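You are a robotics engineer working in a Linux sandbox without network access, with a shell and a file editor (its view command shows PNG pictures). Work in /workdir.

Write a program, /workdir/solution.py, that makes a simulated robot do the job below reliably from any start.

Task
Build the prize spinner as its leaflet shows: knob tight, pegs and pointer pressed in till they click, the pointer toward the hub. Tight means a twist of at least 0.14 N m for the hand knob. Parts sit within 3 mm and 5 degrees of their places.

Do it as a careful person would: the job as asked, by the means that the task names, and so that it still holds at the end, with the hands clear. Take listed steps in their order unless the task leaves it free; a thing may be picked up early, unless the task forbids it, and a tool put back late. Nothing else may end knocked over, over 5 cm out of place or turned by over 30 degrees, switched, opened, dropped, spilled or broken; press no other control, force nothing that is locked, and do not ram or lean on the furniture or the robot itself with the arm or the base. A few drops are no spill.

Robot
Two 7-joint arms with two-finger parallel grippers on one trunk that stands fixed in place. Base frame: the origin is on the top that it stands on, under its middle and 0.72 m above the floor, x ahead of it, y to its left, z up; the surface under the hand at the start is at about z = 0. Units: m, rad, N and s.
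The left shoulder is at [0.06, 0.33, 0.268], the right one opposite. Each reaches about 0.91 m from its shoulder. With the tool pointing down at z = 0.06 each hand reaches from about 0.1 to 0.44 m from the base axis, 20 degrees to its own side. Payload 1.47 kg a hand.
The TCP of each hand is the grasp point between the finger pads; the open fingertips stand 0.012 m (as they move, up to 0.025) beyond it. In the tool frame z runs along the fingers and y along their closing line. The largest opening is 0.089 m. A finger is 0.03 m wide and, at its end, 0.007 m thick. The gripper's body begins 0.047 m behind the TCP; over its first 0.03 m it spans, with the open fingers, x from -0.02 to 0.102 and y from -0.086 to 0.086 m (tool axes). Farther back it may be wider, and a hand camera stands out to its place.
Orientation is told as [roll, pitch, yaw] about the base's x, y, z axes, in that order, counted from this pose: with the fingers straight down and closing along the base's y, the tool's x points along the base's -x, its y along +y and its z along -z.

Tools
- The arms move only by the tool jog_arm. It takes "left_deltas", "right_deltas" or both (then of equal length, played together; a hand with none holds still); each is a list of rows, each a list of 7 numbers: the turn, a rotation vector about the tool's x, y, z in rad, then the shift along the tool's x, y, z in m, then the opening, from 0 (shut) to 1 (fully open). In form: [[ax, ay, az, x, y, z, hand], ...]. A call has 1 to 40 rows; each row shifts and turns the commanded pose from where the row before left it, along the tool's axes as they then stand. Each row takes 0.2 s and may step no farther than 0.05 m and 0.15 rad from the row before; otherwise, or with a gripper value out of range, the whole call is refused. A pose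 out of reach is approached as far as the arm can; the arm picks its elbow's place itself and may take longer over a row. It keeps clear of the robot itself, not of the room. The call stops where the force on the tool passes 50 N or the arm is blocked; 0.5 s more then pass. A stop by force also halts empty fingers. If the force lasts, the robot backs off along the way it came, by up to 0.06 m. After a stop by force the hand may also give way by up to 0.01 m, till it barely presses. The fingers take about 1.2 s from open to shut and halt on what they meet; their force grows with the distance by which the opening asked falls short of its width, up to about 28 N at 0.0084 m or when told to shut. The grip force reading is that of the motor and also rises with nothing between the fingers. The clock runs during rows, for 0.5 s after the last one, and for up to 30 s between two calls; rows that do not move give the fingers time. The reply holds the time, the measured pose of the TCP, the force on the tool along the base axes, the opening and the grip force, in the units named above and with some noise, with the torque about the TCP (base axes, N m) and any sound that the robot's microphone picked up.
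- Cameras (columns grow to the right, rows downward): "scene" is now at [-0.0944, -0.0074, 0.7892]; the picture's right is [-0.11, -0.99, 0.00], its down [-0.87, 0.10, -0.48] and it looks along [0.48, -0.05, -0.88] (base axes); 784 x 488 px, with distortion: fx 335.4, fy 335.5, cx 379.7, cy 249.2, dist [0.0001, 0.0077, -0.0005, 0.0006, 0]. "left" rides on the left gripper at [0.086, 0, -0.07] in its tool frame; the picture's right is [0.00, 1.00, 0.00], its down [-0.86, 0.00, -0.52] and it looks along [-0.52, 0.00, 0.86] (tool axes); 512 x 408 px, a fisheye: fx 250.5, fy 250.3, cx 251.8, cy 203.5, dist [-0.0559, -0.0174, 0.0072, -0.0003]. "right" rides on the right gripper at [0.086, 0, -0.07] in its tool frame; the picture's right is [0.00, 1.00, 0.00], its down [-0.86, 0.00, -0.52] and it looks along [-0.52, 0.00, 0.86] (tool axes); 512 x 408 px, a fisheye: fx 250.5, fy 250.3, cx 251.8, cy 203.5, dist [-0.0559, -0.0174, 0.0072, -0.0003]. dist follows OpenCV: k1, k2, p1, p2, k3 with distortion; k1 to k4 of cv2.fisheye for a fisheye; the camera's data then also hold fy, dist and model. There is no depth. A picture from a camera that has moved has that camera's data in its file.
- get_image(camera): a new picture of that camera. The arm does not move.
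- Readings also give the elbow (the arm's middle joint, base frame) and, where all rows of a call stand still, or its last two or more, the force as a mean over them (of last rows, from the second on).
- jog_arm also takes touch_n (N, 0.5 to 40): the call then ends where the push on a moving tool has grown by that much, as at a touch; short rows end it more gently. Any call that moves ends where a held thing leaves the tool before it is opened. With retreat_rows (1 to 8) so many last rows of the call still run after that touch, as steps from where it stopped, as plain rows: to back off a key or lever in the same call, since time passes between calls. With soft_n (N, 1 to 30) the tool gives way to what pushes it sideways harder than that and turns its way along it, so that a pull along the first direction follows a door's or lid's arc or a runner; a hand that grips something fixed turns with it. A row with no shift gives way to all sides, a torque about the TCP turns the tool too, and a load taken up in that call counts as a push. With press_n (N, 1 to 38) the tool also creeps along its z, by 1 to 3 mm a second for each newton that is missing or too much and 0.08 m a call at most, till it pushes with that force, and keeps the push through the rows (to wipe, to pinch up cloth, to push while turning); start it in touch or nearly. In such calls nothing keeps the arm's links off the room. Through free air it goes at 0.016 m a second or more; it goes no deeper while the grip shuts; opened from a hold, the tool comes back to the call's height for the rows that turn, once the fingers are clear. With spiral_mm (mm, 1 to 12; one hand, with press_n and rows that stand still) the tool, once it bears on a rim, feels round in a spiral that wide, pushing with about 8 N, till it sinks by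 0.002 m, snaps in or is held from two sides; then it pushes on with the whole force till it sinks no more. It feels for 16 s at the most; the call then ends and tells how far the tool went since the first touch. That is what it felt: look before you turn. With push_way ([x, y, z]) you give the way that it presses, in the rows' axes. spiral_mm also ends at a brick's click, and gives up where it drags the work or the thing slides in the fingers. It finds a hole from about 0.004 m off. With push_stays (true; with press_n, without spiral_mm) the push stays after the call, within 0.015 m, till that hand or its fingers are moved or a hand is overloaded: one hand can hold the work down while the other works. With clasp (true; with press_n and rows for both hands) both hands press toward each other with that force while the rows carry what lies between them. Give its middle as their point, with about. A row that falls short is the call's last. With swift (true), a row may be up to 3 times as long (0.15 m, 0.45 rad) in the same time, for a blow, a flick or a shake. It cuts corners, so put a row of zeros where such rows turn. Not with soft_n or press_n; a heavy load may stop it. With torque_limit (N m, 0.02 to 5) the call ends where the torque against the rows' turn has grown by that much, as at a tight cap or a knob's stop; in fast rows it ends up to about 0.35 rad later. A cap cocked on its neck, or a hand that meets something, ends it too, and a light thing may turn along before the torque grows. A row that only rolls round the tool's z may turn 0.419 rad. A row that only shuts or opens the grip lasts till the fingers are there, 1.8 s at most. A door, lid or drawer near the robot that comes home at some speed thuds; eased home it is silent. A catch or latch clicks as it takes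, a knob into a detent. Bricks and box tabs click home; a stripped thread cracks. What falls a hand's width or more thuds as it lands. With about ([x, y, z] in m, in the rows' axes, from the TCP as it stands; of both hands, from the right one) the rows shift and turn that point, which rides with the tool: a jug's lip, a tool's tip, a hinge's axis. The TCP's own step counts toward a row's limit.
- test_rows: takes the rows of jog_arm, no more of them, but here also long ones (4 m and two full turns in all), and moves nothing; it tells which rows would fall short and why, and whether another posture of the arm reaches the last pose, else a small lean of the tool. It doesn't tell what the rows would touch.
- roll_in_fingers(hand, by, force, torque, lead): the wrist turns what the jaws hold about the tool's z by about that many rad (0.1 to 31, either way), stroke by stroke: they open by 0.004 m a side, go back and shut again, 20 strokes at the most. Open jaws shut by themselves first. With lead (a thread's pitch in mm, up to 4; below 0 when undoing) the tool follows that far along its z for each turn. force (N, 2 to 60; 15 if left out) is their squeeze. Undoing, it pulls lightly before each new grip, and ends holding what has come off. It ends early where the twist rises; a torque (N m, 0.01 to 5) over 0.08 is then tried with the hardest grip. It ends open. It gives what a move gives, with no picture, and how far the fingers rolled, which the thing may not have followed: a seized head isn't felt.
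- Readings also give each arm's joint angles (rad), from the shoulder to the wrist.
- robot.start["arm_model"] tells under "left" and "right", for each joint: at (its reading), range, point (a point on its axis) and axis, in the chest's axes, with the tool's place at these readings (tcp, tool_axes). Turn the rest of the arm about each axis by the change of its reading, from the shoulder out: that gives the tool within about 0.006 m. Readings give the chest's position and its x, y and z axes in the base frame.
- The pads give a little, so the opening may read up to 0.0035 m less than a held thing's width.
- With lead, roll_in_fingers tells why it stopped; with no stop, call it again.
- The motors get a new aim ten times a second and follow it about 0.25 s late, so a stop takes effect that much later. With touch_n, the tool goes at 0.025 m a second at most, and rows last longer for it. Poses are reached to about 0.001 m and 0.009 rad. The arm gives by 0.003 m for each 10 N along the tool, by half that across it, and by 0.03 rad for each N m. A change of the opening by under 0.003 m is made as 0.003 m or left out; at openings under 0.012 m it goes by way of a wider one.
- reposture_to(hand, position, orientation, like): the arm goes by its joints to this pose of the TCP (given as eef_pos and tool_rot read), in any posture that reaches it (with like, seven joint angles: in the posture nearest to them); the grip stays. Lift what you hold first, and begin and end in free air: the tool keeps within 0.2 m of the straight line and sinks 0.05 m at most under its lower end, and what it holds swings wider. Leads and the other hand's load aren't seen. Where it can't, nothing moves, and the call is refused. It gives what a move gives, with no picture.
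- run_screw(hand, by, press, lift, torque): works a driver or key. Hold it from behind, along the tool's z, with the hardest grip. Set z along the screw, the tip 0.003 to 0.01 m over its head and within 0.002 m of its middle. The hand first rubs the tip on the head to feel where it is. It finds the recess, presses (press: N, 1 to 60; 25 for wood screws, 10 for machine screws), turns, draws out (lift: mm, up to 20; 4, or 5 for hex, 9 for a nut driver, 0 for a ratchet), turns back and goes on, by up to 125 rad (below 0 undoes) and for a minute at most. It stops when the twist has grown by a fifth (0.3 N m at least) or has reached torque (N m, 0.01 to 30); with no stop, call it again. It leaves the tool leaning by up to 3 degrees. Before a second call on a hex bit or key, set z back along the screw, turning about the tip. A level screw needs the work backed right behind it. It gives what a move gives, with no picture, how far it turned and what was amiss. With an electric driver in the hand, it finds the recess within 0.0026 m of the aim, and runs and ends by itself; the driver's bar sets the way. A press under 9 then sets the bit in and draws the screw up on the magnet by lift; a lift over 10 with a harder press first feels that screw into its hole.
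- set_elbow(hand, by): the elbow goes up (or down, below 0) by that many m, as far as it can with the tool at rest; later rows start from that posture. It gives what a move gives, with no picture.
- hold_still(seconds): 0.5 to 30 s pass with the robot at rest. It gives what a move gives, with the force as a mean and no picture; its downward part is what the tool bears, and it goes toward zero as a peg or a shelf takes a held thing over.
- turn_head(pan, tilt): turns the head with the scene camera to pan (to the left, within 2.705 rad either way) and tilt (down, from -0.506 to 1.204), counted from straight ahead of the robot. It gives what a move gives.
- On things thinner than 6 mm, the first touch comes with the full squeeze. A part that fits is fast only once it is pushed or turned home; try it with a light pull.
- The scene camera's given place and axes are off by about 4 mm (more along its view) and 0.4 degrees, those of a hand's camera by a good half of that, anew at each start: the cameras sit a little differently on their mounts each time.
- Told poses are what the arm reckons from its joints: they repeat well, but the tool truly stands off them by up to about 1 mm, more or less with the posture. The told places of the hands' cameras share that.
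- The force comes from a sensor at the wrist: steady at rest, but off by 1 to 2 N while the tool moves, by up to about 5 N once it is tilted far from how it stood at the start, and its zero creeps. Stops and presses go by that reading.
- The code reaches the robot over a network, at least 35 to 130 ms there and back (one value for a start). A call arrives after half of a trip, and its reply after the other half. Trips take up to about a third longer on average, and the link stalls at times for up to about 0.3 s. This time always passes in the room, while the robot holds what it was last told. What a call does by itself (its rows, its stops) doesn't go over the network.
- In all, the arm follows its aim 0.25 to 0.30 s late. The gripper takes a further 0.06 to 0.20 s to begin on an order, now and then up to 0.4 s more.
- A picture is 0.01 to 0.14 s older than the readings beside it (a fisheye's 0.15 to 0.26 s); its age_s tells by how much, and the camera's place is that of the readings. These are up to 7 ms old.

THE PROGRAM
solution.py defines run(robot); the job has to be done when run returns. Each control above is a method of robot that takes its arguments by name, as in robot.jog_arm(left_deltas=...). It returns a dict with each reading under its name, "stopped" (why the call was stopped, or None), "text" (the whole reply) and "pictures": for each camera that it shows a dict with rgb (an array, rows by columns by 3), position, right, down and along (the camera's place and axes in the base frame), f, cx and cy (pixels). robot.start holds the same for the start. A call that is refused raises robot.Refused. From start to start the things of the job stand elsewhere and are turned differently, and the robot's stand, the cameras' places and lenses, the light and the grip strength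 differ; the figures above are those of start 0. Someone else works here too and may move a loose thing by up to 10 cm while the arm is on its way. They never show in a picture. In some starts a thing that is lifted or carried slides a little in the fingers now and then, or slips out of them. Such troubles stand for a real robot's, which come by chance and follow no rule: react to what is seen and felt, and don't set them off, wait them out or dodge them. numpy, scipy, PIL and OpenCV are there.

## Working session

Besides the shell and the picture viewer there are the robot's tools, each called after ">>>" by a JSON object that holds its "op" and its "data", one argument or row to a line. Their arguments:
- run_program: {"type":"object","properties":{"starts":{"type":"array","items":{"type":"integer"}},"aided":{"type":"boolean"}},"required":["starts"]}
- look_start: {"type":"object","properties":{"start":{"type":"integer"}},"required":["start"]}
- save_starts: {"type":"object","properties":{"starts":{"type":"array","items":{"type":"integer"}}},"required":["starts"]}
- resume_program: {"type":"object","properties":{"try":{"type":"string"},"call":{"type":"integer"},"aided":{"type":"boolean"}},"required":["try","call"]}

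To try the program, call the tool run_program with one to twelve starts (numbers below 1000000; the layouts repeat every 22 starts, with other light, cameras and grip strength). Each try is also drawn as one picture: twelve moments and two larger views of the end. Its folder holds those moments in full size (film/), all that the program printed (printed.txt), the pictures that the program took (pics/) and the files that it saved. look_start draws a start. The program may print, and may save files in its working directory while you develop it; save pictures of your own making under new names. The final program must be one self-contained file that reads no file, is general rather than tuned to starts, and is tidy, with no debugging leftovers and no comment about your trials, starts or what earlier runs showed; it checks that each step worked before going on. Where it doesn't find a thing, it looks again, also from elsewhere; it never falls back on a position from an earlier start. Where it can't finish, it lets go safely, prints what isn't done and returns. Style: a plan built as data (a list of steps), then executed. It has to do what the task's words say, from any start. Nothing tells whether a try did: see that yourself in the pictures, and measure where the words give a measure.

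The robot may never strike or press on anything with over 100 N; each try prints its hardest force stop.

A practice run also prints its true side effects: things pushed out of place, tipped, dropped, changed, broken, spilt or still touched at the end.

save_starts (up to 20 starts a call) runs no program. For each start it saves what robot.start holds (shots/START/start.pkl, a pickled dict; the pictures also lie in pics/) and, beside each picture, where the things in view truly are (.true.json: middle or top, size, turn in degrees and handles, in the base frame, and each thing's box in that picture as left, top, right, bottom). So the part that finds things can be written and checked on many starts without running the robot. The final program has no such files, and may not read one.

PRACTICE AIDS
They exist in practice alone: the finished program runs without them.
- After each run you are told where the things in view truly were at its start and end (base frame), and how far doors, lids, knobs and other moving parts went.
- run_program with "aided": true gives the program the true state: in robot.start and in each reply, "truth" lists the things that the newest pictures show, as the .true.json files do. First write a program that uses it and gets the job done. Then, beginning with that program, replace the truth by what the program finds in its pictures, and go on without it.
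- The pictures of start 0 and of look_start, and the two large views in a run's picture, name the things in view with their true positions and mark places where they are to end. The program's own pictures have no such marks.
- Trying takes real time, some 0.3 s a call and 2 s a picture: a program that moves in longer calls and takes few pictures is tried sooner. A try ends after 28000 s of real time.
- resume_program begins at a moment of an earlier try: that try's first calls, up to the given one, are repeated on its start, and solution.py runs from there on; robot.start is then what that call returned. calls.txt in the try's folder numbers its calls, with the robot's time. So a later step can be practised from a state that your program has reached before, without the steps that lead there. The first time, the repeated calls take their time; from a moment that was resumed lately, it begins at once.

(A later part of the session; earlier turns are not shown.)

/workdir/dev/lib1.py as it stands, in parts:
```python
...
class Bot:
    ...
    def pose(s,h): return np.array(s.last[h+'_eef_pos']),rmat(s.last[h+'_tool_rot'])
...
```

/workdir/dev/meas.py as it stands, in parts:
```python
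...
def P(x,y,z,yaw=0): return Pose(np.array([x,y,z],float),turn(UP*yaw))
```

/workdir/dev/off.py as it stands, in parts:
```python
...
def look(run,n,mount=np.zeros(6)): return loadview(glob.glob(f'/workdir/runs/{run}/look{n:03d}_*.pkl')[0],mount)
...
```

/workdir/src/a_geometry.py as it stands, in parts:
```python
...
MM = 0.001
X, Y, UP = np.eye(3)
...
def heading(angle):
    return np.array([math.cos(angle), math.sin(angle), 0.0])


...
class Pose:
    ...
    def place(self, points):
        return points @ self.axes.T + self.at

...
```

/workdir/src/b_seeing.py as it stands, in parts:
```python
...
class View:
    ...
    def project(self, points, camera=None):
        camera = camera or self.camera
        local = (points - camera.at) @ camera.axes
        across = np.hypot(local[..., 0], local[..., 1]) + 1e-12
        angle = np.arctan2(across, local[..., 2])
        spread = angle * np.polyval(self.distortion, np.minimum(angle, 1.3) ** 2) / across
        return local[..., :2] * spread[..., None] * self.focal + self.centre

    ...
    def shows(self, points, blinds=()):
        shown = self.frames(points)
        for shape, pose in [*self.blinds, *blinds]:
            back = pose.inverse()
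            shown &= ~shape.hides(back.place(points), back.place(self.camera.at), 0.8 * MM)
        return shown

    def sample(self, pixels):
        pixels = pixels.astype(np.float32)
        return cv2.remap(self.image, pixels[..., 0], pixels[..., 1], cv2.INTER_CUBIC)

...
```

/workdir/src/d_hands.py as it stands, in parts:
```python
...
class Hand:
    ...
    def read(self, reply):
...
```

```bash
cd /workdir; ls; ls src dev; cat src/a_geometry.py; cat src/b_seeing.py
```

```text
dev
pics
runs
shots
solution.py
src
start0
tab.py
v
dev:
core0.py
core1.py
dbg.py
fit0.py
geo.py
kin.py
lib0.py
lib1.py
m1.py
m2.py
meas.py
mont.py
off.py
pr.sh
t1.py
up.py

src:
a_geometry.py
b_seeing.py
d_hands.py
"""Builds the prize spinner with two arms, guided by the hand cameras.

The steps are listed in PLAN at the end of the file.  Units: m, rad, N, s.
"""
import math
import time
from dataclasses import dataclass, field

import cv2
import numpy as np
from scipy.ndimage import gaussian_filter1d
from scipy.optimize import least_squares
from scipy.spatial.transform import Rotation

MM = 0.001
X, Y, UP = np.eye(3)
TOOL_DOWN = np.diag([-1.0, 1.0, -1.0])


class Trouble(Exception):
    """A step cannot be carried on."""


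# ------------------------------------------------------------------ geometry

def turn(vector):
    return Rotation.from_rotvec(vector).as_matrix()


def turn_vector(matrix):
    return Rotation.from_matrix(matrix).as_rotvec()


def unit(vector):
    return vector / (np.linalg.norm(vector, axis=-1, keepdims=True) + 1e-12)


def level(vector):
    return vector * [1, 1, 0]


def heading(angle):
    return np.array([math.cos(angle), math.sin(angle), 0.0])


def bearing(vector):
    return math.atan2(vector[1], vector[0])


def wrap(angle, period=2 * math.pi):
    return (angle + period / 2) % period - period / 2


def swing(a, b):
    """The shortest turn from direction a to direction b."""
    axis = np.cross(a, b)
    return turn(unit(axis) * math.atan2(np.linalg.norm(axis), np.dot(a, b)))


def downward(yaw, lean=0.0):
    """Tool axes with the fingers down; lean tips them about their closing line."""
    return turn(UP * yaw) @ turn(Y * lean) @ TOOL_DOWN


@dataclass
class Pose:
    at: np.ndarray
    axes: np.ndarray = field(default_factory=lambda: np.eye(3))

    def __matmul__(self, other):
        return Pose(self.place(other.at), self.axes @ other.axes)

    def place(self, points):
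        return points @ self.axes.T + self.at

    def inverse(self):
        return Pose(-self.at @ self.axes, self.axes.T)

    def shifted(self, by):
        return Pose(self.at + by, self.axes)

    def nudged(self, change):
        """Shifted by change[:3] and turned by change[3:] along its own axes."""
        return self @ Pose(change[:3], turn(change[3:]))

    @property
    def yaw(self):
        return bearing((swing(self.axes[:, 2], UP) @ self.axes)[:, 0])

    @property
    def tilt(self):
        return math.acos(np.clip(self.axes[2, 2], -1, 1))


# -------------------------------------------------------------------- shapes

def circle(radius, count=24, middle=(0, 0)):
    """A polygon whose sides touch the circle."""
    angles = np.arange(count) * 2 * math.pi / count
    return np.c_[np.cos(angles), np.sin(angles)] * radius / math.cos(math.pi / count) + middle


def rectangle(x0, x1, y0, y1):
    return np.array([[x0, y0], [x1, y0], [x1, y1], [x0, y1]], float)


def trace(corners, z, spacing=3.0, closed=True):
    """Points and tangents (rows of six) along a level polygon given in mm."""
    corners = np.c_[corners, np.full(len(corners), z)]
    ends = np.roll(corners, -1, 0) if closed else corners[1:]
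    rows = []
    for a, b in zip(corners, ends):
        count = max(1, round(np.linalg.norm(b - a) / spacing))
        rows += [np.r_[(a + (b - a) * (i + 0.5) / count) * MM, unit(b - a)] for i in range(count)]
    return np.array(rows)


class Prism:
    """An upright convex solid; its corners (anticlockwise) and heights are in mm."""

    def __init__(self, corners, low, high, spacing=3.0, domed=False):
        self.top, self.bottom = trace(corners, high, spacing), trace(corners, low, spacing)
        self.domed = domed
        self.corners = np.c_[corners, np.zeros(len(corners))] * MM
        self.sides = unit(np.cross(np.roll(self.corners, -1, 0) - self.corners, UP))
        self.normals = np.r_[self.sides, [UP, -UP]]
        self.limits = np.r_[(self.sides * self.corners).sum(1), high * MM, -low * MM]
        count = max(1, round((high - low) / spacing))
        self.heights = (low + (high - low) * (np.arange(count) + 0.5) / count) * MM

    def edges(self, eye):
        """Its rims, and the upright edges that bound it as seen from eye."""
        facing = ((eye - self.corners) * self.sides).sum(1) > 0
        uprights = [np.r_[corner + UP * z, UP]
                    for corner in self.corners[facing != np.roll(facing, 1)] for z in self.heights]
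        top = self.top
        if self.domed:
            top = top[((eye - top[:, :3]) * np.cross(top[:, 3:], UP)).sum(1) < 0]
        return np.r_[top, self.bottom, np.reshape(uprights, (-1, 6))]

    def hides(self, points, eye, margin):
        outside = points @ self.normals.T - self.limits - margin
        rate = (eye - points) @ self.normals.T + 1e-12
        crossing = -outside / rate
        enters = np.where(rate < 0, crossing, 0).max(1)
        leaves = np.where(rate > 0, crossing, 1).min(1)
        return np.maximum(enters, 0) < np.minimum(leaves, 1)


class Shape:
    """Solids, and marks (rims of holes, printed lines) on their upper faces."""

    def __init__(self, solids, marks=(), plain=()):
        self.solids = list(solids) + list(plain)
        self.outlined = solids
        self.marks = np.concatenate([np.zeros((0, 6)), *marks])

    def hides(self, points, eye, margin):
        return np.any([solid.hides(points, eye, margin) for solid in self.solids], axis=0)

    def edges(self, eye):
        """Points and tangents of the edges that show from eye, in its own axes."""
        edges = np.concatenate([self.marks] + [solid.edges(eye) for solid in self.outlined])
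        return edges[~self.hides(edges[:, :3], eye, -0.15 * MM)]


def finger_shape(width):
    half = width / MM / 2
    sections = ((half + 0.8, half + 9, -20, 25), (half + 0.8, half + 14, -20, 8), (half + 1, half + 38, -60, -17))
    return Shape([Prism(rectangle(-15, 15, *sorted((side * inner, side * outer))), low, high, 100)
                  for side in (-1, 1) for inner, outer, low, high in sections])


# -------------------------------------------------------------------- seeing

class View:
    """One picture of a hand's fisheye camera, with the hand's own fingers as a blind spot."""

    LAST_ROW = 335
    WIDEST_ANGLE = 0.98

    def __init__(self, picture, tool, width, mount):
        self.image = picture["rgb"].astype(np.float32)
        self.focal = np.array([picture["f"], picture["fy"]])
        self.centre = np.array([picture["cx"], picture["cy"]])
        self.distortion = np.r_[picture["dist"][:4][::-1], 1]
        u, _, vt = np.linalg.svd(np.array([picture["right"], picture["down"], picture["along"]]).T)
        self.told = Pose(np.array(picture["position"], float), u @ vt)
        self.camera = self.told.nudged(mount)
        self.tool = tool
        self.blinds = [(finger_shape(width), tool)]

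    def project(self, points, camera=None):
        camera = camera or self.camera
        local = (points - camera.at) @ camera.axes
        across = np.hypot(local[..., 0], local[..., 1]) + 1e-12
        angle = np.arctan2(across, local[..., 2])
        spread = angle * np.polyval(self.distortion, np.minimum(angle, 1.3) ** 2) / across
        return local[..., :2] * spread[..., None] * self.focal + self.centre

    def frames(self, points):
        pixels = self.project(points)
        ahead = unit(points - self.camera.at) @ self.camera.axes[:, 2]
        return ((ahead > math.cos(self.WIDEST_ANGLE)) & (pixels > 5).all(-1)
                & (pixels < [self.image.shape[1] - 6, self.LAST_ROW]).all(-1))

    def shows(self, points, blinds=()):
        shown = self.frames(points)
        for shape, pose in [*self.blinds, *blinds]:
            back = pose.inverse()
            shown &= ~shape.hides(back.place(points), back.place(self.camera.at), 0.8 * MM)
        return shown

    def sample(self, pixels):
        pixels = pixels.astype(np.float32)
        return cv2.remap(self.image, pixels[..., 0], pixels[..., 1], cv2.INTER_CUBIC)

    def match(self, shape, pose, reach, blinds=()):
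        """Pairs the shape's visible edges with picture edges up to reach pixels away."""
        edges = shape.edges(pose.inverse().place(self.camera.at))
        edges = edges[self.shows(pose.place(edges[:, :3]), blinds)]
        if not len(edges):
            return Matches(self, np.zeros((0, 3)), *np.zeros((2, 0, 2)), np.zeros(0))
        pixels = self.project(pose.place(edges[:, :3]))
        along = unit(self.project(pose.place(edges[:, :3] + 0.1 * MM * edges[:, 3:])) - pixels)
        across = along[:, ::-1] * [1, -1]
        steps = np.arange(-reach - 2, reach + 2.01, 0.25)
        line = pixels[:, None] + steps[:, None] * across[:, None]
        profile = sum(self.sample(line + side * along[:, None]) for side in (-0.8, 0, 0.8)) / 3
        slope = 4 * np.linalg.norm(gaussian_filter1d(profile, 2.5, axis=1, order=1), axis=2)
        before, peak, after = slope[:, :-2], slope[:, 1:-1], slope[:, 2:]
        steps = steps[1:-1]
        is_peak = (peak >= before) & (peak > after) & (abs(steps) <= reach)
        merit = is_peak * peak * np.exp(-0.5 * (steps / (0.7 * reach)) ** 2)
        best = np.arange(len(edges)), merit.argmax(1)
        bend = np.minimum(before[best] - 2 * peak[best] + after[best], -1e-6)
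        offset = steps[best[1]] + 0.25 * np.clip(0.5 * (before[best] - after[best]) / bend, -1, 1)
        contrast = is_peak[best] * peak[best] / (4 + 0.06 * profile.mean((1, 2)))
        return Matches(self, edges[:, :3], pixels + offset[:, None] * across, across, np.clip(contrast, 0, 1) ** 2)


@dataclass
class Matches:
    view: View
    points: np.ndarray
    pixels: np.ndarray
    across: np.ndarray
    weights: np.ndarray

    def misses(self, pose, camera=None):
        return ((self.view.project(pose.place(self.points), camera) - self.pixels) * self.across).sum(1)


@dataclass
class Sighting:
    pose: Pose
    support: float      # share of the visible edges that the picture confirms
    count: int          # number of visible edge points


def solve(misses, weights, change, spread, scale):
    """Improves change by robust least squares; its parts are expected to lie within spread."""
    spread = np.asarray(spread, float)
    free = np.flatnonzero(spread)
    change = change.copy()
    for _ in range(3):
        now = misses(change)
        slopes = np.array([misses(change + 1e-6 * np.eye(len(spread))[i]) - now for i in free]).T / 1e-6
        trust = weights / (scale ** 2 + now ** 2)
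        normal = slopes.T @ (slopes * trust[:, None]) + np.diag(spread[free] ** -2)
        change[free] -= np.linalg.solve(normal, slopes.T @ (trust * now) + change[free] / spread[free] ** 2)
    return change


def fit(views, shape, guess, spread, reach=5, blinds=()):
    """Moves the shape from guess until its edges lie on those in the views."""
    def misses(change):
        return np.concatenate([matches.misses(guess.nudged(change)) for matches in found])

    change = np.zeros(6)
    for limit in [r for r in (12, 8, 5, 3, 2) if r <= reach] + [1.5, 1.5]:
        found = [view.match(shape, guess.nudged(change), limit, blinds) for view in views]
        weights = np.concatenate([matches.weights for matches in found])
        if len(weights) < 6:
            return Sighting(guess, 0.0, len(weights))
        change = solve(misses, weights, change, spread, limit / 4)
    support = np.mean((abs(misses(change)) < 0.9) * np.sqrt(weights))
    return Sighting(guess.nudged(change), float(support), len(weights))


def calibrate(views, shape, guess):
    """Finds how the camera really sits on its mount, from views of one thing that lies still."""
    def misses(change):
        return np.concatenate([m.misses(guess.nudged(change[:6]), m.view.told.nudged(change[6:])) for m in found])

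    found = [view.match(shape, fit([view], shape, guess, FREE, 8).pose, 1.5) for view in views]
    weights = np.concatenate([matches.weights for matches in found])
    change = np.zeros(12)
    for scale in (3, 1, 0.5, 0.4):
        change = solve(misses, weights, change, FREE + [1 * MM] * 3 + [0.002] * 3, scale)
    return change[6:], guess.nudged(change[:6]), float(np.median(abs(misses(change))))
```

```bash
cd /workdir; cat src/d_hands.py; cat dev/dbg.py; cat dev/off.py; cat dev/t1.py; cat dev/pr.sh; cat dev/mont.py
```

```text
# --------------------------------------------------------------------- hands

FULL_WIDTH = 0.0888
FINGERTIP = 0.0247      # how far the fingertips stand beyond the TCP
TRAVEL_HEIGHT = 0.2


class Hand:
    """One arm.  It keeps track of the pose that was commanded, as rows build on that."""

    def __init__(self, robot, side):
        self.robot, self.side = robot, side
        self.sign = 1 if side == "left" else -1
        self.shoulder = np.array([0.06, 0.33 * self.sign, 0.268])
        self.mount = np.zeros(6)
        self.read(robot.start)
        self.opening = self.width
        self.aim = self.tool

    def read(self, reply):
        side = self.side
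        rotation = Rotation.from_euler("xyz", reply[side + "_tool_rot"]).as_matrix()
        self.tool = Pose(np.array(reply[side + "_eef_pos"]), rotation @ TOOL_DOWN)
        self.force = np.array(reply[side + "_ft_force"])
        self.torque = np.array(reply[side + "_wrist_torque"])
        self.width = reply[side + "_width"]
        self.joints = reply[side + "_joint angles"]
        self.stopped = reply["stopped"]
        self.text = reply["text"]

    def outward(self, point):
        return bearing(point - self.shoulder)

    def twist(self, pose, near=math.pi):
        """How far the wrist is wound at this pose; it reaches from about 0.3 to 5.9."""
        yaw = Pose(pose.at, pose.axes @ TOOL_DOWN).yaw
        return near + wrap(yaw - self.outward(pose.at) - near)

    def path(self, goal, step):
        """Poses on a straight line to goal, turning the way that the wrist can go."""
        start = self.aim
        twist_from = self.twist(start, math.pi + self.sign * self.joints[6])
        small = np.linalg.norm(turn_vector(start.axes.T @ goal.axes)) < 0.2
        twist_to = self.twist(goal, twist_from if small else math.pi)
        lean_from, lean_to = (turn_vector(swing(-UP, pose.axes[:, 2])) for pose in (start, goal))
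        count = max(1, math.ceil(np.linalg.norm(goal.at - start.at) / step))
        while True:
            poses = []
            for share in np.linspace(0, 1, count + 1):
                at = start.at + share * (goal.at - start.at)
                yaw = self.outward(at) + twist_from + share * (twist_to - twist_from)
                poses.append(Pose(at, turn(lean_from + share * (lean_to - lean_from)) @ downward(yaw)))
            if all(np.linalg.norm(turn_vector(a.axes.T @ b.axes)) < 0.145 for a, b in zip(poses, poses[1:])):
                return poses[1:]
            count += 1

    def jog(self, poses, **options):
        """Runs through the poses, one a row."""
        rows, before = [], self.aim
        for pose in poses:
            step = before.inverse() @ pose
            rows.append([*map(float, np.r_[turn_vector(step.axes), step.at]), min(1.0, self.opening / FULL_WIDTH)])
            before = pose
        for first in range(0, len(rows), 40):
            self.read(self.robot.jog_arm(**{self.side + "_deltas": rows[first:first + 40]}, **options))
            if self.stopped:
                break
        self.aim = self.tool if self.stopped or "press_n" in options else poses[-1]

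    def move(self, goal, step=0.04, opening=None):
        """Goes to goal through free air and makes sure that it got there."""
        if opening is not None:
            self.opening = opening
        for _ in range(3):
            self.jog(self.path(goal, step))
            if self.stopped:
                raise Trouble(f"the {self.side} arm was stopped: {self.stopped}")
            error = self.tool.at - goal.at
            error_turn = turn_vector(self.tool.axes @ goal.axes.T)
            if np.linalg.norm(error) < 1.8 * MM and np.linalg.norm(error_turn) < 0.015:
                self.aim = Pose(goal.at + 0.25 * error, turn(0.25 * error_turn) @ goal.axes)
                return
            self.aim = self.tool
        raise Trouble(f"the {self.side} hand cannot reach {np.round(goal.at, 3)}")

    def travel(self, goal, opening=None):
        """Goes up, across and down to goal."""
        height = max(TRAVEL_HEIGHT, goal.at[2])
        if np.linalg.norm(level(goal.at - self.aim.at)) > 0.02 and self.aim.at[2] < height - 0.03:
            self.move(self.aim.shifted(UP * (height - self.aim.at[2])))
        if opening is not None:
            self.opening = opening
        if self.aim.at[2] > goal.at[2] + 0.02:
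            self.move(goal.shifted(UP * (min(height, self.aim.at[2]) - goal.at[2])))
        self.move(goal)

    def grip(self, opening):
        self.opening = opening
        self.jog([self.aim])

    def look(self):
        time.sleep(0.3)
        picture = self.robot.get_image(camera=self.side)["pictures"][self.side]
        return View(picture, self.tool, self.width, self.mount)


# ---- development only
import pickle
np.set_printoptions(precision=4, suppress=True, linewidth=200)
class Spy:
    def __init__(s, robot):
        s.r = robot; s.start = robot.start; s.Refused = robot.Refused; s.last = robot.start; s.n = 0; s.calls = 0; s.truth = robot.start.get('truth', [])
    def __getattr__(s, name):
        def call(**kw):
            rep = getattr(s.r, name)(**kw); s.calls += 1
            if 'truth' in rep: s.truth = rep['truth']
            if name == 'get_image':
                cam = kw['camera']; p = rep['pictures'][cam]
                pickle.dump((p, {k: v for k, v in s.last.items() if k not in ('pictures', 'truth', 'arm_model')}, rep.get('truth')), open(f'look{s.n:03d}_{cam}.pkl', 'wb'))
                s.n += 1
            elif name != 'test_rows':
                s.last = rep
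                ex = [l for l in rep['text'].split('\n') if not l.startswith(('t:', 'left_', 'right_', 'chest', 'head pan', 'left joints', 'right joints'))]
                ex = [l for l in ex if 'changed by as much as was asked' not in l]
                if ex: print('   ~', s.calls, name, [e[:260] for e in ex])
            return rep
        return call
import sys,glob,pickle,re
sys.path.insert(0,'/workdir/dev')
for f in sorted(glob.glob('/workdir/src/[a-c]*.py')): exec(open(f).read())
from geo import save
np.set_printoptions(precision=2,suppress=True,linewidth=220)
def loadview(path,mount=np.zeros(6)):
    p,r,tr=pickle.load(open(path,'rb')); side='left' if 'left' in path.split('/')[-1] else 'right'
    tool=Pose(np.array(r[side+'_eef_pos']),Rotation.from_euler('xyz',r[side+'_tool_rot']).as_matrix()@TOOL_DOWN)
    v=View(p,tool,r[side+'_width'],mount); v.truth=tr; v.side=side; v.reply=r; return v
def look(run,n,mount=np.zeros(6)): return loadview(glob.glob(f'/workdir/runs/{run}/look{n:03d}_*.pkl')[0],mount)
def oldview(path,side,width,mount=np.zeros(6)):
    p,r=pickle.load(open(path,'rb'))
    A=np.array([[0,1,0],[-.857,0,-.515],[-.515,0,.857]]).T
    u,_,vt=np.linalg.svd(np.array([p['right'],p['down'],p['along']]).T); R=(u@vt)@A.T
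    tool=Pose(np.array(p['position'])-R@[.086,0,-.07],R)
    v=View(p,tool,width,mount); v.truth=r.get('truth'); return v
def draw(v,items,centre=None,half=40,k=8,gamma=1.):
    im=(255*(np.clip(v.image,0,255)/255)**gamma).astype(np.uint8)
    if centre is None: c=np.array([256,204]); x0,y0=0,0; crop=im
    else:
        c=v.project(centre[None])[0].round().astype(int); x0,y0=c-half
        crop=cv2.copyMakeBorder(im,200,200,200,200,cv2.BORDER_CONSTANT)[y0+200:y0+200+2*half,x0+200:x0+200+2*half]
    crop=cv2.resize(crop,None,fx=k,fy=k,interpolation=cv2.INTER_CUBIC)
    for shape,pose,*bl in items:
        m=v.match(shape,pose,1.5,*bl)
        for p,q,w in zip(v.project(pose.place(m.points)),m.pixels,m.weights):
            a=tuple(int(t) for t in (p-[x0,y0]+.5)*k); b=tuple(int(t) for t in (q-[x0,y0]+.5)*k)
            cv2.circle(crop,a,1,(0,255,0) if w>.3 else (255,0,255),-1)
            if w>.3 and k>3: cv2.line(crop,a,b,(0,255,255),1)
    return crop
exec(open('/workdir/dev/meas.py').read())
ring=lambda r,h,b: Shape([Prism(circle(r),0,h)],[trace(circle(b,12),h)])
K={'collar':(ring(14.9,14,4.1),14,9,.012),'bearing':(ring(11.6,9,4.1),9,8,.012),'washer':(ring(12.7,4,4.1),4,8.5,.02),
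 'knob':(Shape([Prism(circle(15.2),10.6,20.5)]),21,8,.012),'peg':(Shape([Prism(circle(5.8),8,27.4,domed=True)]),29,2,.014),'pointer':(Shape([Prism(np.array([[-24.6,0],[-4.2,-10.9],[11.8,-7.9],[11.8,7.9],[-4.2,10.9]]),52.5,64)]),64,5,.014),
 'plinth':(Shape([Prism(rectangle(-115,115,-90,90),-22,0,8)]),0,60,.036)}
def boardcol(im):
    p=im[:335:4,::4].reshape(-1,3)+1; g,b=p[:,1]/p[:,0],p[:,2]/p[:,0]
    p=p[(g>.72)&(g<1.03)&(b>.36)&(b<.72)&(p[:,0]>70)]
    return np.median(p[p[:,1]>=np.percentile(p[:,1],40)],0)
out={k:[] for k in K}; refs=[]; bores={k:[] for k in K}
for s in range(12):
  for n in range(16):
    v=look(f'019_start{s}',n); ref=boardcol(v.image); refs.append(ref)
    for t in v.truth:
        for k,(sh,h,r,z) in K.items():
            if t['name'].endswith(k):
                pose=P(*t['centre'][:2],z,np.radians(t['yaw']+90))
                if k=='pointer': pose=pose.shifted(X*.0065)
                top=pose.at+UP*h*MM; d=unit(v.camera.at-top)
                if d[2]<.7 or np.linalg.norm(v.camera.at-top)>.33 or not v.shows(top[None])[0]: continue
                f=fit([v],sh,pose,F,8)
                if f.count<15: continue
                pts=f.pose.place(trace(circle(r,12),h,100)[:,:3]); pts=pts[v.shows(pts)]
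                if len(pts)<6: continue
                c=np.median(v.sample(v.project(pts)[None])[0],0)/ref
                out[k].append([c.mean(),np.log(c[0]/c[1]),np.log(c[2]/c[1]),f.support,(v.sample(v.project(f.pose.place(np.array([[0,0,h*MM]])))[None])[0,0]/ref).mean()/c.mean()])
print('ref',np.percentile(refs,[0,5,50,95,100],axis=0))
for k in K: print(k,len(out[k]),'\n',np.percentile(out[k],[0,5,50,95,100],axis=0).T)
grep -v "wheel p" $1/printed.txt | sed 's/stopped in row \([0-9]*\) (\([a-z]*\) hand): the force on the tool changed by as much as was asked; the commanded pose now lies on the row.s line, as far along as the tool got/TOUCH\1/g' | sed 's/\[[^][]*,[^][]*,[^][]*,[^][]*,[^][]*,[^][]*,[^][]*\] \[/[/' | cut -c1-${2:-330}
import sys,cv2,numpy as np
# mont.py out cols scale files...
out=sys.argv[1];c=int(sys.argv[2]);s=float(sys.argv[3]);ims=[]
for f in sys.argv[4:]:
    im=cv2.imread(f); im=cv2.resize(im,None,fx=s,fy=s,interpolation=cv2.INTER_CUBIC)
    cv2.putText(im,f.split('/')[-1][:-4],(4,16),0,.55,(0,255,255),1); ims.append(im)
H=max(i.shape[0] for i in ims);W=max(i.shape[1] for i in ims)
r=-(-len(ims)//c);M=np.zeros((r*H,c*W,3),np.uint8)
for k,i in enumerate(ims): M[k//c*H:k//c*H+i.shape[0],k%c*W:k%c*W+i.shape[1]]=i
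cv2.imwrite(out,M)
```

```bash
cd /workdir; cat dev/meas.py; cat dev/core1.py | head -150; ls runs | tail -40; ls shots/0 shots/0/pics; cat shots/0/pics/000_scene.true.json | head -c 3000
```

```text
exec(open('/workdir/dev/off.py').read())
MR=np.r_[np.array([1.3498,0.1687,0.3812])/1e3,-np.radians([-0.0213,-0.1495,-0.1574])]
def measure(views,build,p0,pose,spread,its=6,blinds=()):
    p=np.array(p0,float)
    for it in range(its):
        reach=3 if it<2 else 1.5
        s=fit(views,build(*p),pose,spread,3 if it else 5,blinds); pose=s.pose
        ms=[v.match(build(*p),pose,reach,blinds) for v in views]
        def alle(sh,v):
            eye=pose.inverse().place(v.camera.at)
            return np.concatenate([sh.marks]+[q.edges(eye) for q in sh.outlined])[:,:3]
        sh=build(*p); D=[]
        for j in range(len(p)):
            q=p.copy(); q[j]+=.002; s2=build(*q); d=[]
            for m,v in zip(ms,views):
                a,b=alle(sh,v),alle(s2,v)
                idx=np.linalg.norm(m.points[:,None]-a[None],axis=2).argmin(1) if len(m.points) else np.zeros(0,int)
                d.append((b[idx]-a[idx])/.002 if len(a)==len(b) else 0*a[idx])
            D.append(d)
        free=np.flatnonzero(spread)
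        def f(x):
            ch=np.zeros(6); ch[free]=x[len(p):]*1e-3; P=pose.nudged(ch); r=[]
            for i,m in enumerate(ms):
                pts=m.points+sum(D[j][i]*x[j] for j in range(len(p)))
                r.append(((m.view.project(P.place(pts))-m.pixels)*m.across).sum(1)*np.sqrt(m.weights))
            return np.r_[np.concatenate(r),x[:len(p)]*.1]
        x=least_squares(f,np.zeros(len(p)+len(free)),loss='cauchy',f_scale=.4).x; p+=x[:len(p)]
    s=fit(views,build(*p),pose,spread,2,blinds)
    print('params',p,'at',s.pose.at*1e3,'yaw',round(np.degrees(s.pose.yaw),2),'support',round(s.support,2),s.count)
    return p,s.pose
F=[.005,.005,0,0,0,0]; FY=[.005,.005,0,0,0,.1]
def P(x,y,z,yaw=0): return Pose(np.array([x,y,z],float),turn(UP*yaw))
def wfit(c,x,reaches=(6,3,2,1.5)):
    img=cv2.GaussianBlur(c['rgb'],(0,0),.7).astype(np.float32).max(2)
    for r in reaches:
        q,n,g=edges(c,place(x,WP),Rot.from_rotvec(x[3:6]).apply(WT),r);w=np.clip(g/15,0,1)
        S=lambda p: cv2.remap(img,p[:,:1].astype(np.float32),p[:,1:].astype(np.float32),cv2.INTER_LINEAR)[:,0]
        a,b=S(q+2*n),S(q-2*n)
        nl=128
        ok=np.r_[np.minimum(a,b)[:nl]>80,np.maximum(a,b)[nl:]>80]
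        w=w*ok
        f=lambda x:((project(c,place(x,WP))-q)*n).sum(1)*w
        x=least_squares(f,x,loss='cauchy',f_scale=r/6,x_scale=[1e-3]*3+[1e-2]*3).x
    return x,np.median(abs(f(x)[w>.3])),(w>.3).sum()
def pegfit(c,foot,ax=Z,show=None):
    """foot shift in camera-horizontal plane"""
    foot=np.array(foot,float)
    v=np.array(c['position'])-foot;v[2]=0;v/=np.linalg.norm(v);s=np.cross(Z,v)
    def arc(r,z,a0,a1,n):
        a=np.linspace(a0,a1,n);u=np.cos(a)[:,None]*v+np.sin(a)[:,None]*s
        return r*u+z*Z,np.cross(Z,u)
    parts=[arc(.0031,.0004,-.7,.7,5),arc(.00575,.008,.6,1.3,4),arc(.00575,.008,-1.3,-.6,4),arc(.00575,.029,np.pi-.9,np.pi+.9,9)]
    P=np.concatenate([p[0] for p in parts]);T=np.concatenate([p[1] for p in parts])
    x=np.zeros(3)
    pl=lambda x: foot+x[0]*v+x[1]*s+P+x[2]*P[:,2:]*v
    for r in(3,2,1.5):
        q,n,g=edges(c,pl(x),T,r);w=np.clip(g/10,0,1)
        f=lambda x:np.r_[((project(c,pl(x))-q)*n).sum(1)*w,x[2]*2]
        x=least_squares(f,x,loss='cauchy',f_scale=r/6,x_scale=[1e-3,1e-3,1e-2]).x
    return foot+x[0]*v+x[1]*s,x,f(x)
002_start1
004_start0
005_start0
006_start0
007_start0
008_start0
009_start0
010_start0
011_start0
012_start0
013_start0
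014_start0
015_start0
016_start0
017_start0
018_start0
019_start0
019_start1
019_start10
019_start11
019_start2
019_start3
019_start4
019_start5
019_start6
019_start7
019_start8
019_start9
shots/0:
pics
start.pkl

shots/0/pics:
000_left.json
000_left.png
000_left.true.json
000_right.json
000_right.png
000_right.true.json
000_scene.json
000_scene.png
000_scene.true.json
{"time_s": 0.0, "things": [{"name": "spinner plinth", "centre": [0.304, -0.084, 0.055], "size": [0.18, 0.23, 0.086], "yaw": -91.0, "tilt": 0, "foot_top_z": [0.012, 0.098], "box": [354, 213, 435, 301]}, {"name": "axle collar", "centre": [0.233, 0.322, 0.019], "size": [0.03, 0.03, 0.014], "yaw": -91.0, "tilt": 0, "foot_top_z": [0.012, 0.026], "box": [223, 290, 238, 304]}, {"name": "thrust bearing", "centre": [0.232, 0.247, 0.017], "size": [0.024, 0.024, 0.009], "yaw": -91.0, "tilt": 0, "foot_top_z": [0.012, 0.021], "box": [257, 289, 267, 300]}, {"name": "thick washer", "centre": [0.366, -0.402, 0.022], "size": [0.026, 0.026, 0.004], "yaw": -91.0, "tilt": 0, "foot_top_z": [0.02, 0.024], "box": [500, 220, 509, 228]}, {"name": "painted wheel", "centre": [0.405, 0.268, 0.026], "size": [0.19, 0.19, 0.027], "yaw": -91.0, "tilt": 0, "foot_top_z": [0.012, 0.039], "box": [221, 206, 294, 268]}, {"name": "wheel peg", "centre": [0.222, -0.228, 0.029], "size": [0.012, 0.012, 0.03], "yaw": -1.0, "tilt": 0, "foot_top_z": [0.014, 0.044], "box": [450, 272, 457, 280]}, {"name": "wheel peg", "centre": [0.222, -0.286, 0.029], "size": [0.012, 0.012, 0.03], "yaw": -1.0, "tilt": 0, "foot_top_z": [0.014, 0.044], "box": [473, 271, 480, 278]}, {"name": "wheel peg", "centre": [0.221, -0.344, 0.029], "size": [0.012, 0.012, 0.03], "yaw": -1.0, "tilt": 0, "foot_top_z": [0.014, 0.044]}, {"name": "wheel peg", "centre": [0.221, -0.402, 0.029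], "size": [0.012, 0.012, 0.03], "yaw": -1.0, "tilt": 0, "foot_top_z": [0.014, 0.044]}, {"name": "wheel peg", "centre": [0.282, -0.228, 0.029], "size": [0.012, 0.012, 0.03], "yaw": -1.0, "tilt": 0, "foot_top_z": [0.014, 0.044], "box": [446, 252, 452, 259]}, {"name": "wheel peg", "centre": [0.282, -0.286, 0.029], "size": [0.012, 0.012, 0.03], "yaw": -1.0, "tilt": 0, "foot_top_z": [0.014, 0.044], "box": [468, 249, 474, 257]}, {"name": "wheel peg", "centre": [0.281, -0.344, 0.029], "size": [0.012, 0.012, 0.03], "yaw": -1.0, "tilt": 0, "foot_top_z": [0.014, 0.044], "box": [490, 248, 497, 255]}, {"name": "wheel peg", "centre": [0.281, -0.402, 0.029], "size": [0.012, 0.012, 0.03], "yaw": -1.0, "tilt": 0, "foot_top_z": [0.014, 0.044]}, {"name": "hand knob", "centre": [0.367, -0.324, 0.023], "size": [0.032, 0.032, 0.021], "yaw": -1.0, "tilt": 0, "foot_top_z": [0.012, 0.033], "box": [471, 220, 483, 231]}, {"name": "wheel pointer", "centre": [0.366, -0.244, 0.046], "size": [0.022, 0.037, 0.064], "yaw": -91.0, "tilt": 0, "foot_top_z": [0.014, 0.078], "box": [444, 211, 455, 229]}, {"name": "spinner board", "centre": [0.344, -0.034, 0.013], "size": [0.8, 0.32, 0.026], "yaw": -91.0, "tilt": 0, "foot_top_z": [0.0, 0.026], "box": [211, 187, 515, 319]}]}
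```

View /workdir/start0/pics/000_scene.png

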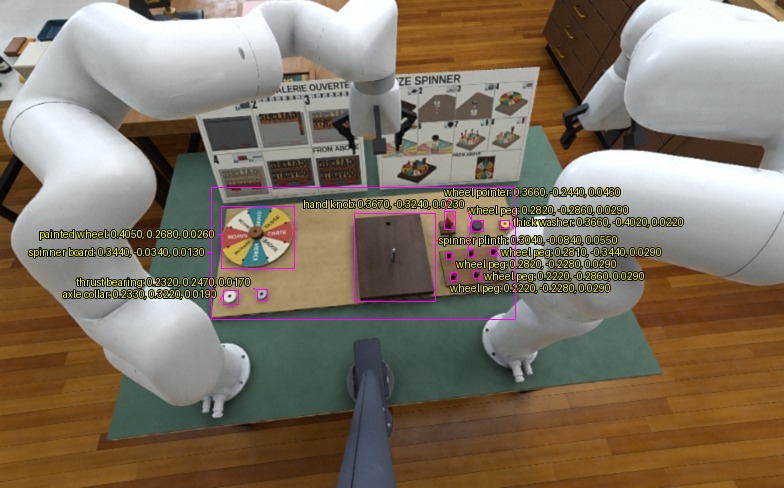

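```bash
cd /workdir; cat > dev/t2.py <<'EOF'
exec(open('/workdir/dev/meas.py').read())
def boardcol(im):
    p=im[:335:4,::4].reshape(-1,3)+1; g,b=p[:,1]/p[:,0],p[:,2]/p[:,0]
    p=p[(g>.72)&(g<1.03)&(b>.36)&(b<.72)&(p[:,0]>70)]
    return np.median(p[p[:,1]>=np.percentile(p[:,1],40)],0)
out=[[] for k in range(8)]
for s in range(12):
  refs=[]
  for n in range(16):
    v=look(f'019_start{s}',n); refs.append(boardcol(v.image))
    if n in(0,1,4):
      t=[t for t in v.truth if t['name']=='painted wheel']
      if not t: continue
      t=t[0]; pose=P(*t['centre'][:2],.012,np.radians(t['yaw']+90))
      for k in range(8):
        pts=pose.place(np.array([heading(k*np.pi/4+a)*r*MM+UP*.009 for a in(-.25,.25) for r in(60,75,88)]))
        pts=pts[v.shows(pts)]
        if len(pts)>3:
            c=np.median(v.sample(v.project(pts)[None])[0],0)/refs[-1]; out[k].append([c.mean(),np.log(c[0]/c[1]),np.log(c[2]/c[1])])
  print(s,np.array(refs)[:,1].round(), (np.array(refs)[:,2]/np.array(refs)[:,1])[[0,4,5,6,8,9,15]])
for k in range(8): print(k,np.percentile(out[k],[0,50,100],axis=0).T.ravel())
EOF
python3 dev/t2.py; python3 dev/mont.py v/a.png 2 1 $(ls runs/019_start3/pics/* | grep png | sed -n '4p;5p;12p;13p'); ls runs/019_start3/pics | head -8
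```

```text
0 [156. 152. 159. 162. 153. 146. 155. 150. 170. 164. 162. 169. 166. 129. 164. 143.] [0.72 0.72 0.73 0.72 0.71 0.7  0.69]
1 [172. 184. 168. 166. 155. 163. 160. 168. 190. 188. 197. 193. 165. 135. 183. 178.] [0.7  0.7  0.69 0.69 0.73 0.73 0.73]
2 [185. 180. 170. 174. 163. 155. 170. 176. 160. 178. 172. 176. 143. 120. 176. 165.] [0.69 0.68 0.68 0.67 0.69 0.69 0.69]
3 [176. 183. 184. 187. 173. 169. 165. 165. 174. 187. 184. 174. 177. 153. 179. 180.] [0.66 0.66 0.64 0.64 0.64 0.64 0.64]
4 [176. 167. 177. 172. 165. 153. 162. 172. 171. 176. 162. 173. 147. 118. 184. 162.] [0.66 0.65 0.65 0.64 0.7  0.7  0.69]
5 [156. 157. 168. 159. 150. 143. 149. 149. 196. 185. 210. 203. 176. 141. 210. 193.] [0.67 0.66 0.66 0.65 0.71 0.71 0.71]
6 [174. 178. 184. 186. 169. 164. 154. 166. 203. 205. 178. 192. 186. 133. 190. 179.] [0.64 0.63 0.63 0.62 0.67 0.67 0.66]
7 [165. 185. 174. 163. 174. 163. 146. 174. 173. 170. 172. 172. 165. 134. 186. 157.] [0.68 0.68 0.68 0.68 0.68 0.67 0.66]
8 [156. 143. 163. 182. 156. 157. 147. 161. 166. 177. 185. 171. 156. 128. 189. 182.] [0.69 0.68 0.68 0.67 0.7  0.7  0.7 ]
9 [174. 163. 171. 161. 175. 151. 160. 176. 179. 215. 196. 209. 165. 140. 191. 177.] [0.68 0.68 0.68 0.67 0.7  0.7  0.69]
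10 [164. 165. 154. 152. 155. 140. 144. 154. 156. 167. 156. 163. 158. 125. 151. 147.] [0.66 0.65 0.65 0.65 0.66 0.66 0.65]
11 [167. 193. 171. 167. 166. 173. 173. 196. 185. 177. 196. 189. 163. 135. 187. 178.] [0.67 0.67 0.67 0.66 0.68 0.68 0.67]
0 [ 0.77  0.8   0.85 -1.04 -0.96 -0.87  0.36  0.37  0.4 ]
1 [ 1.38  1.43  1.53 -0.21 -0.13 -0.12  0.21  0.23  0.31]
2 [0.63 0.7  0.76 0.64 0.7  0.75 0.18 0.22 0.27]
3 [ 0.91  0.99  1.05 -0.1   0.01  0.02 -0.66 -0.59 -0.5 ]
4 [ 0.75  0.8   0.85 -1.07 -0.94 -0.85  0.35  0.37  0.4 ]
5 [ 1.4   1.47  1.53 -0.21 -0.14 -0.13  0.21  0.23  0.31]
6 [0.74 0.77 0.78 0.6  0.62 0.66 0.22 0.24 0.28]
7 [ 0.99  1.03  1.07 -0.13 -0.    0.01 -0.58 -0.52 -0.43]
000_left.json
000_left.png
000_right.json
000_right.png
000_scene.json
000_scene.png
003_left.json
003_left.png
```

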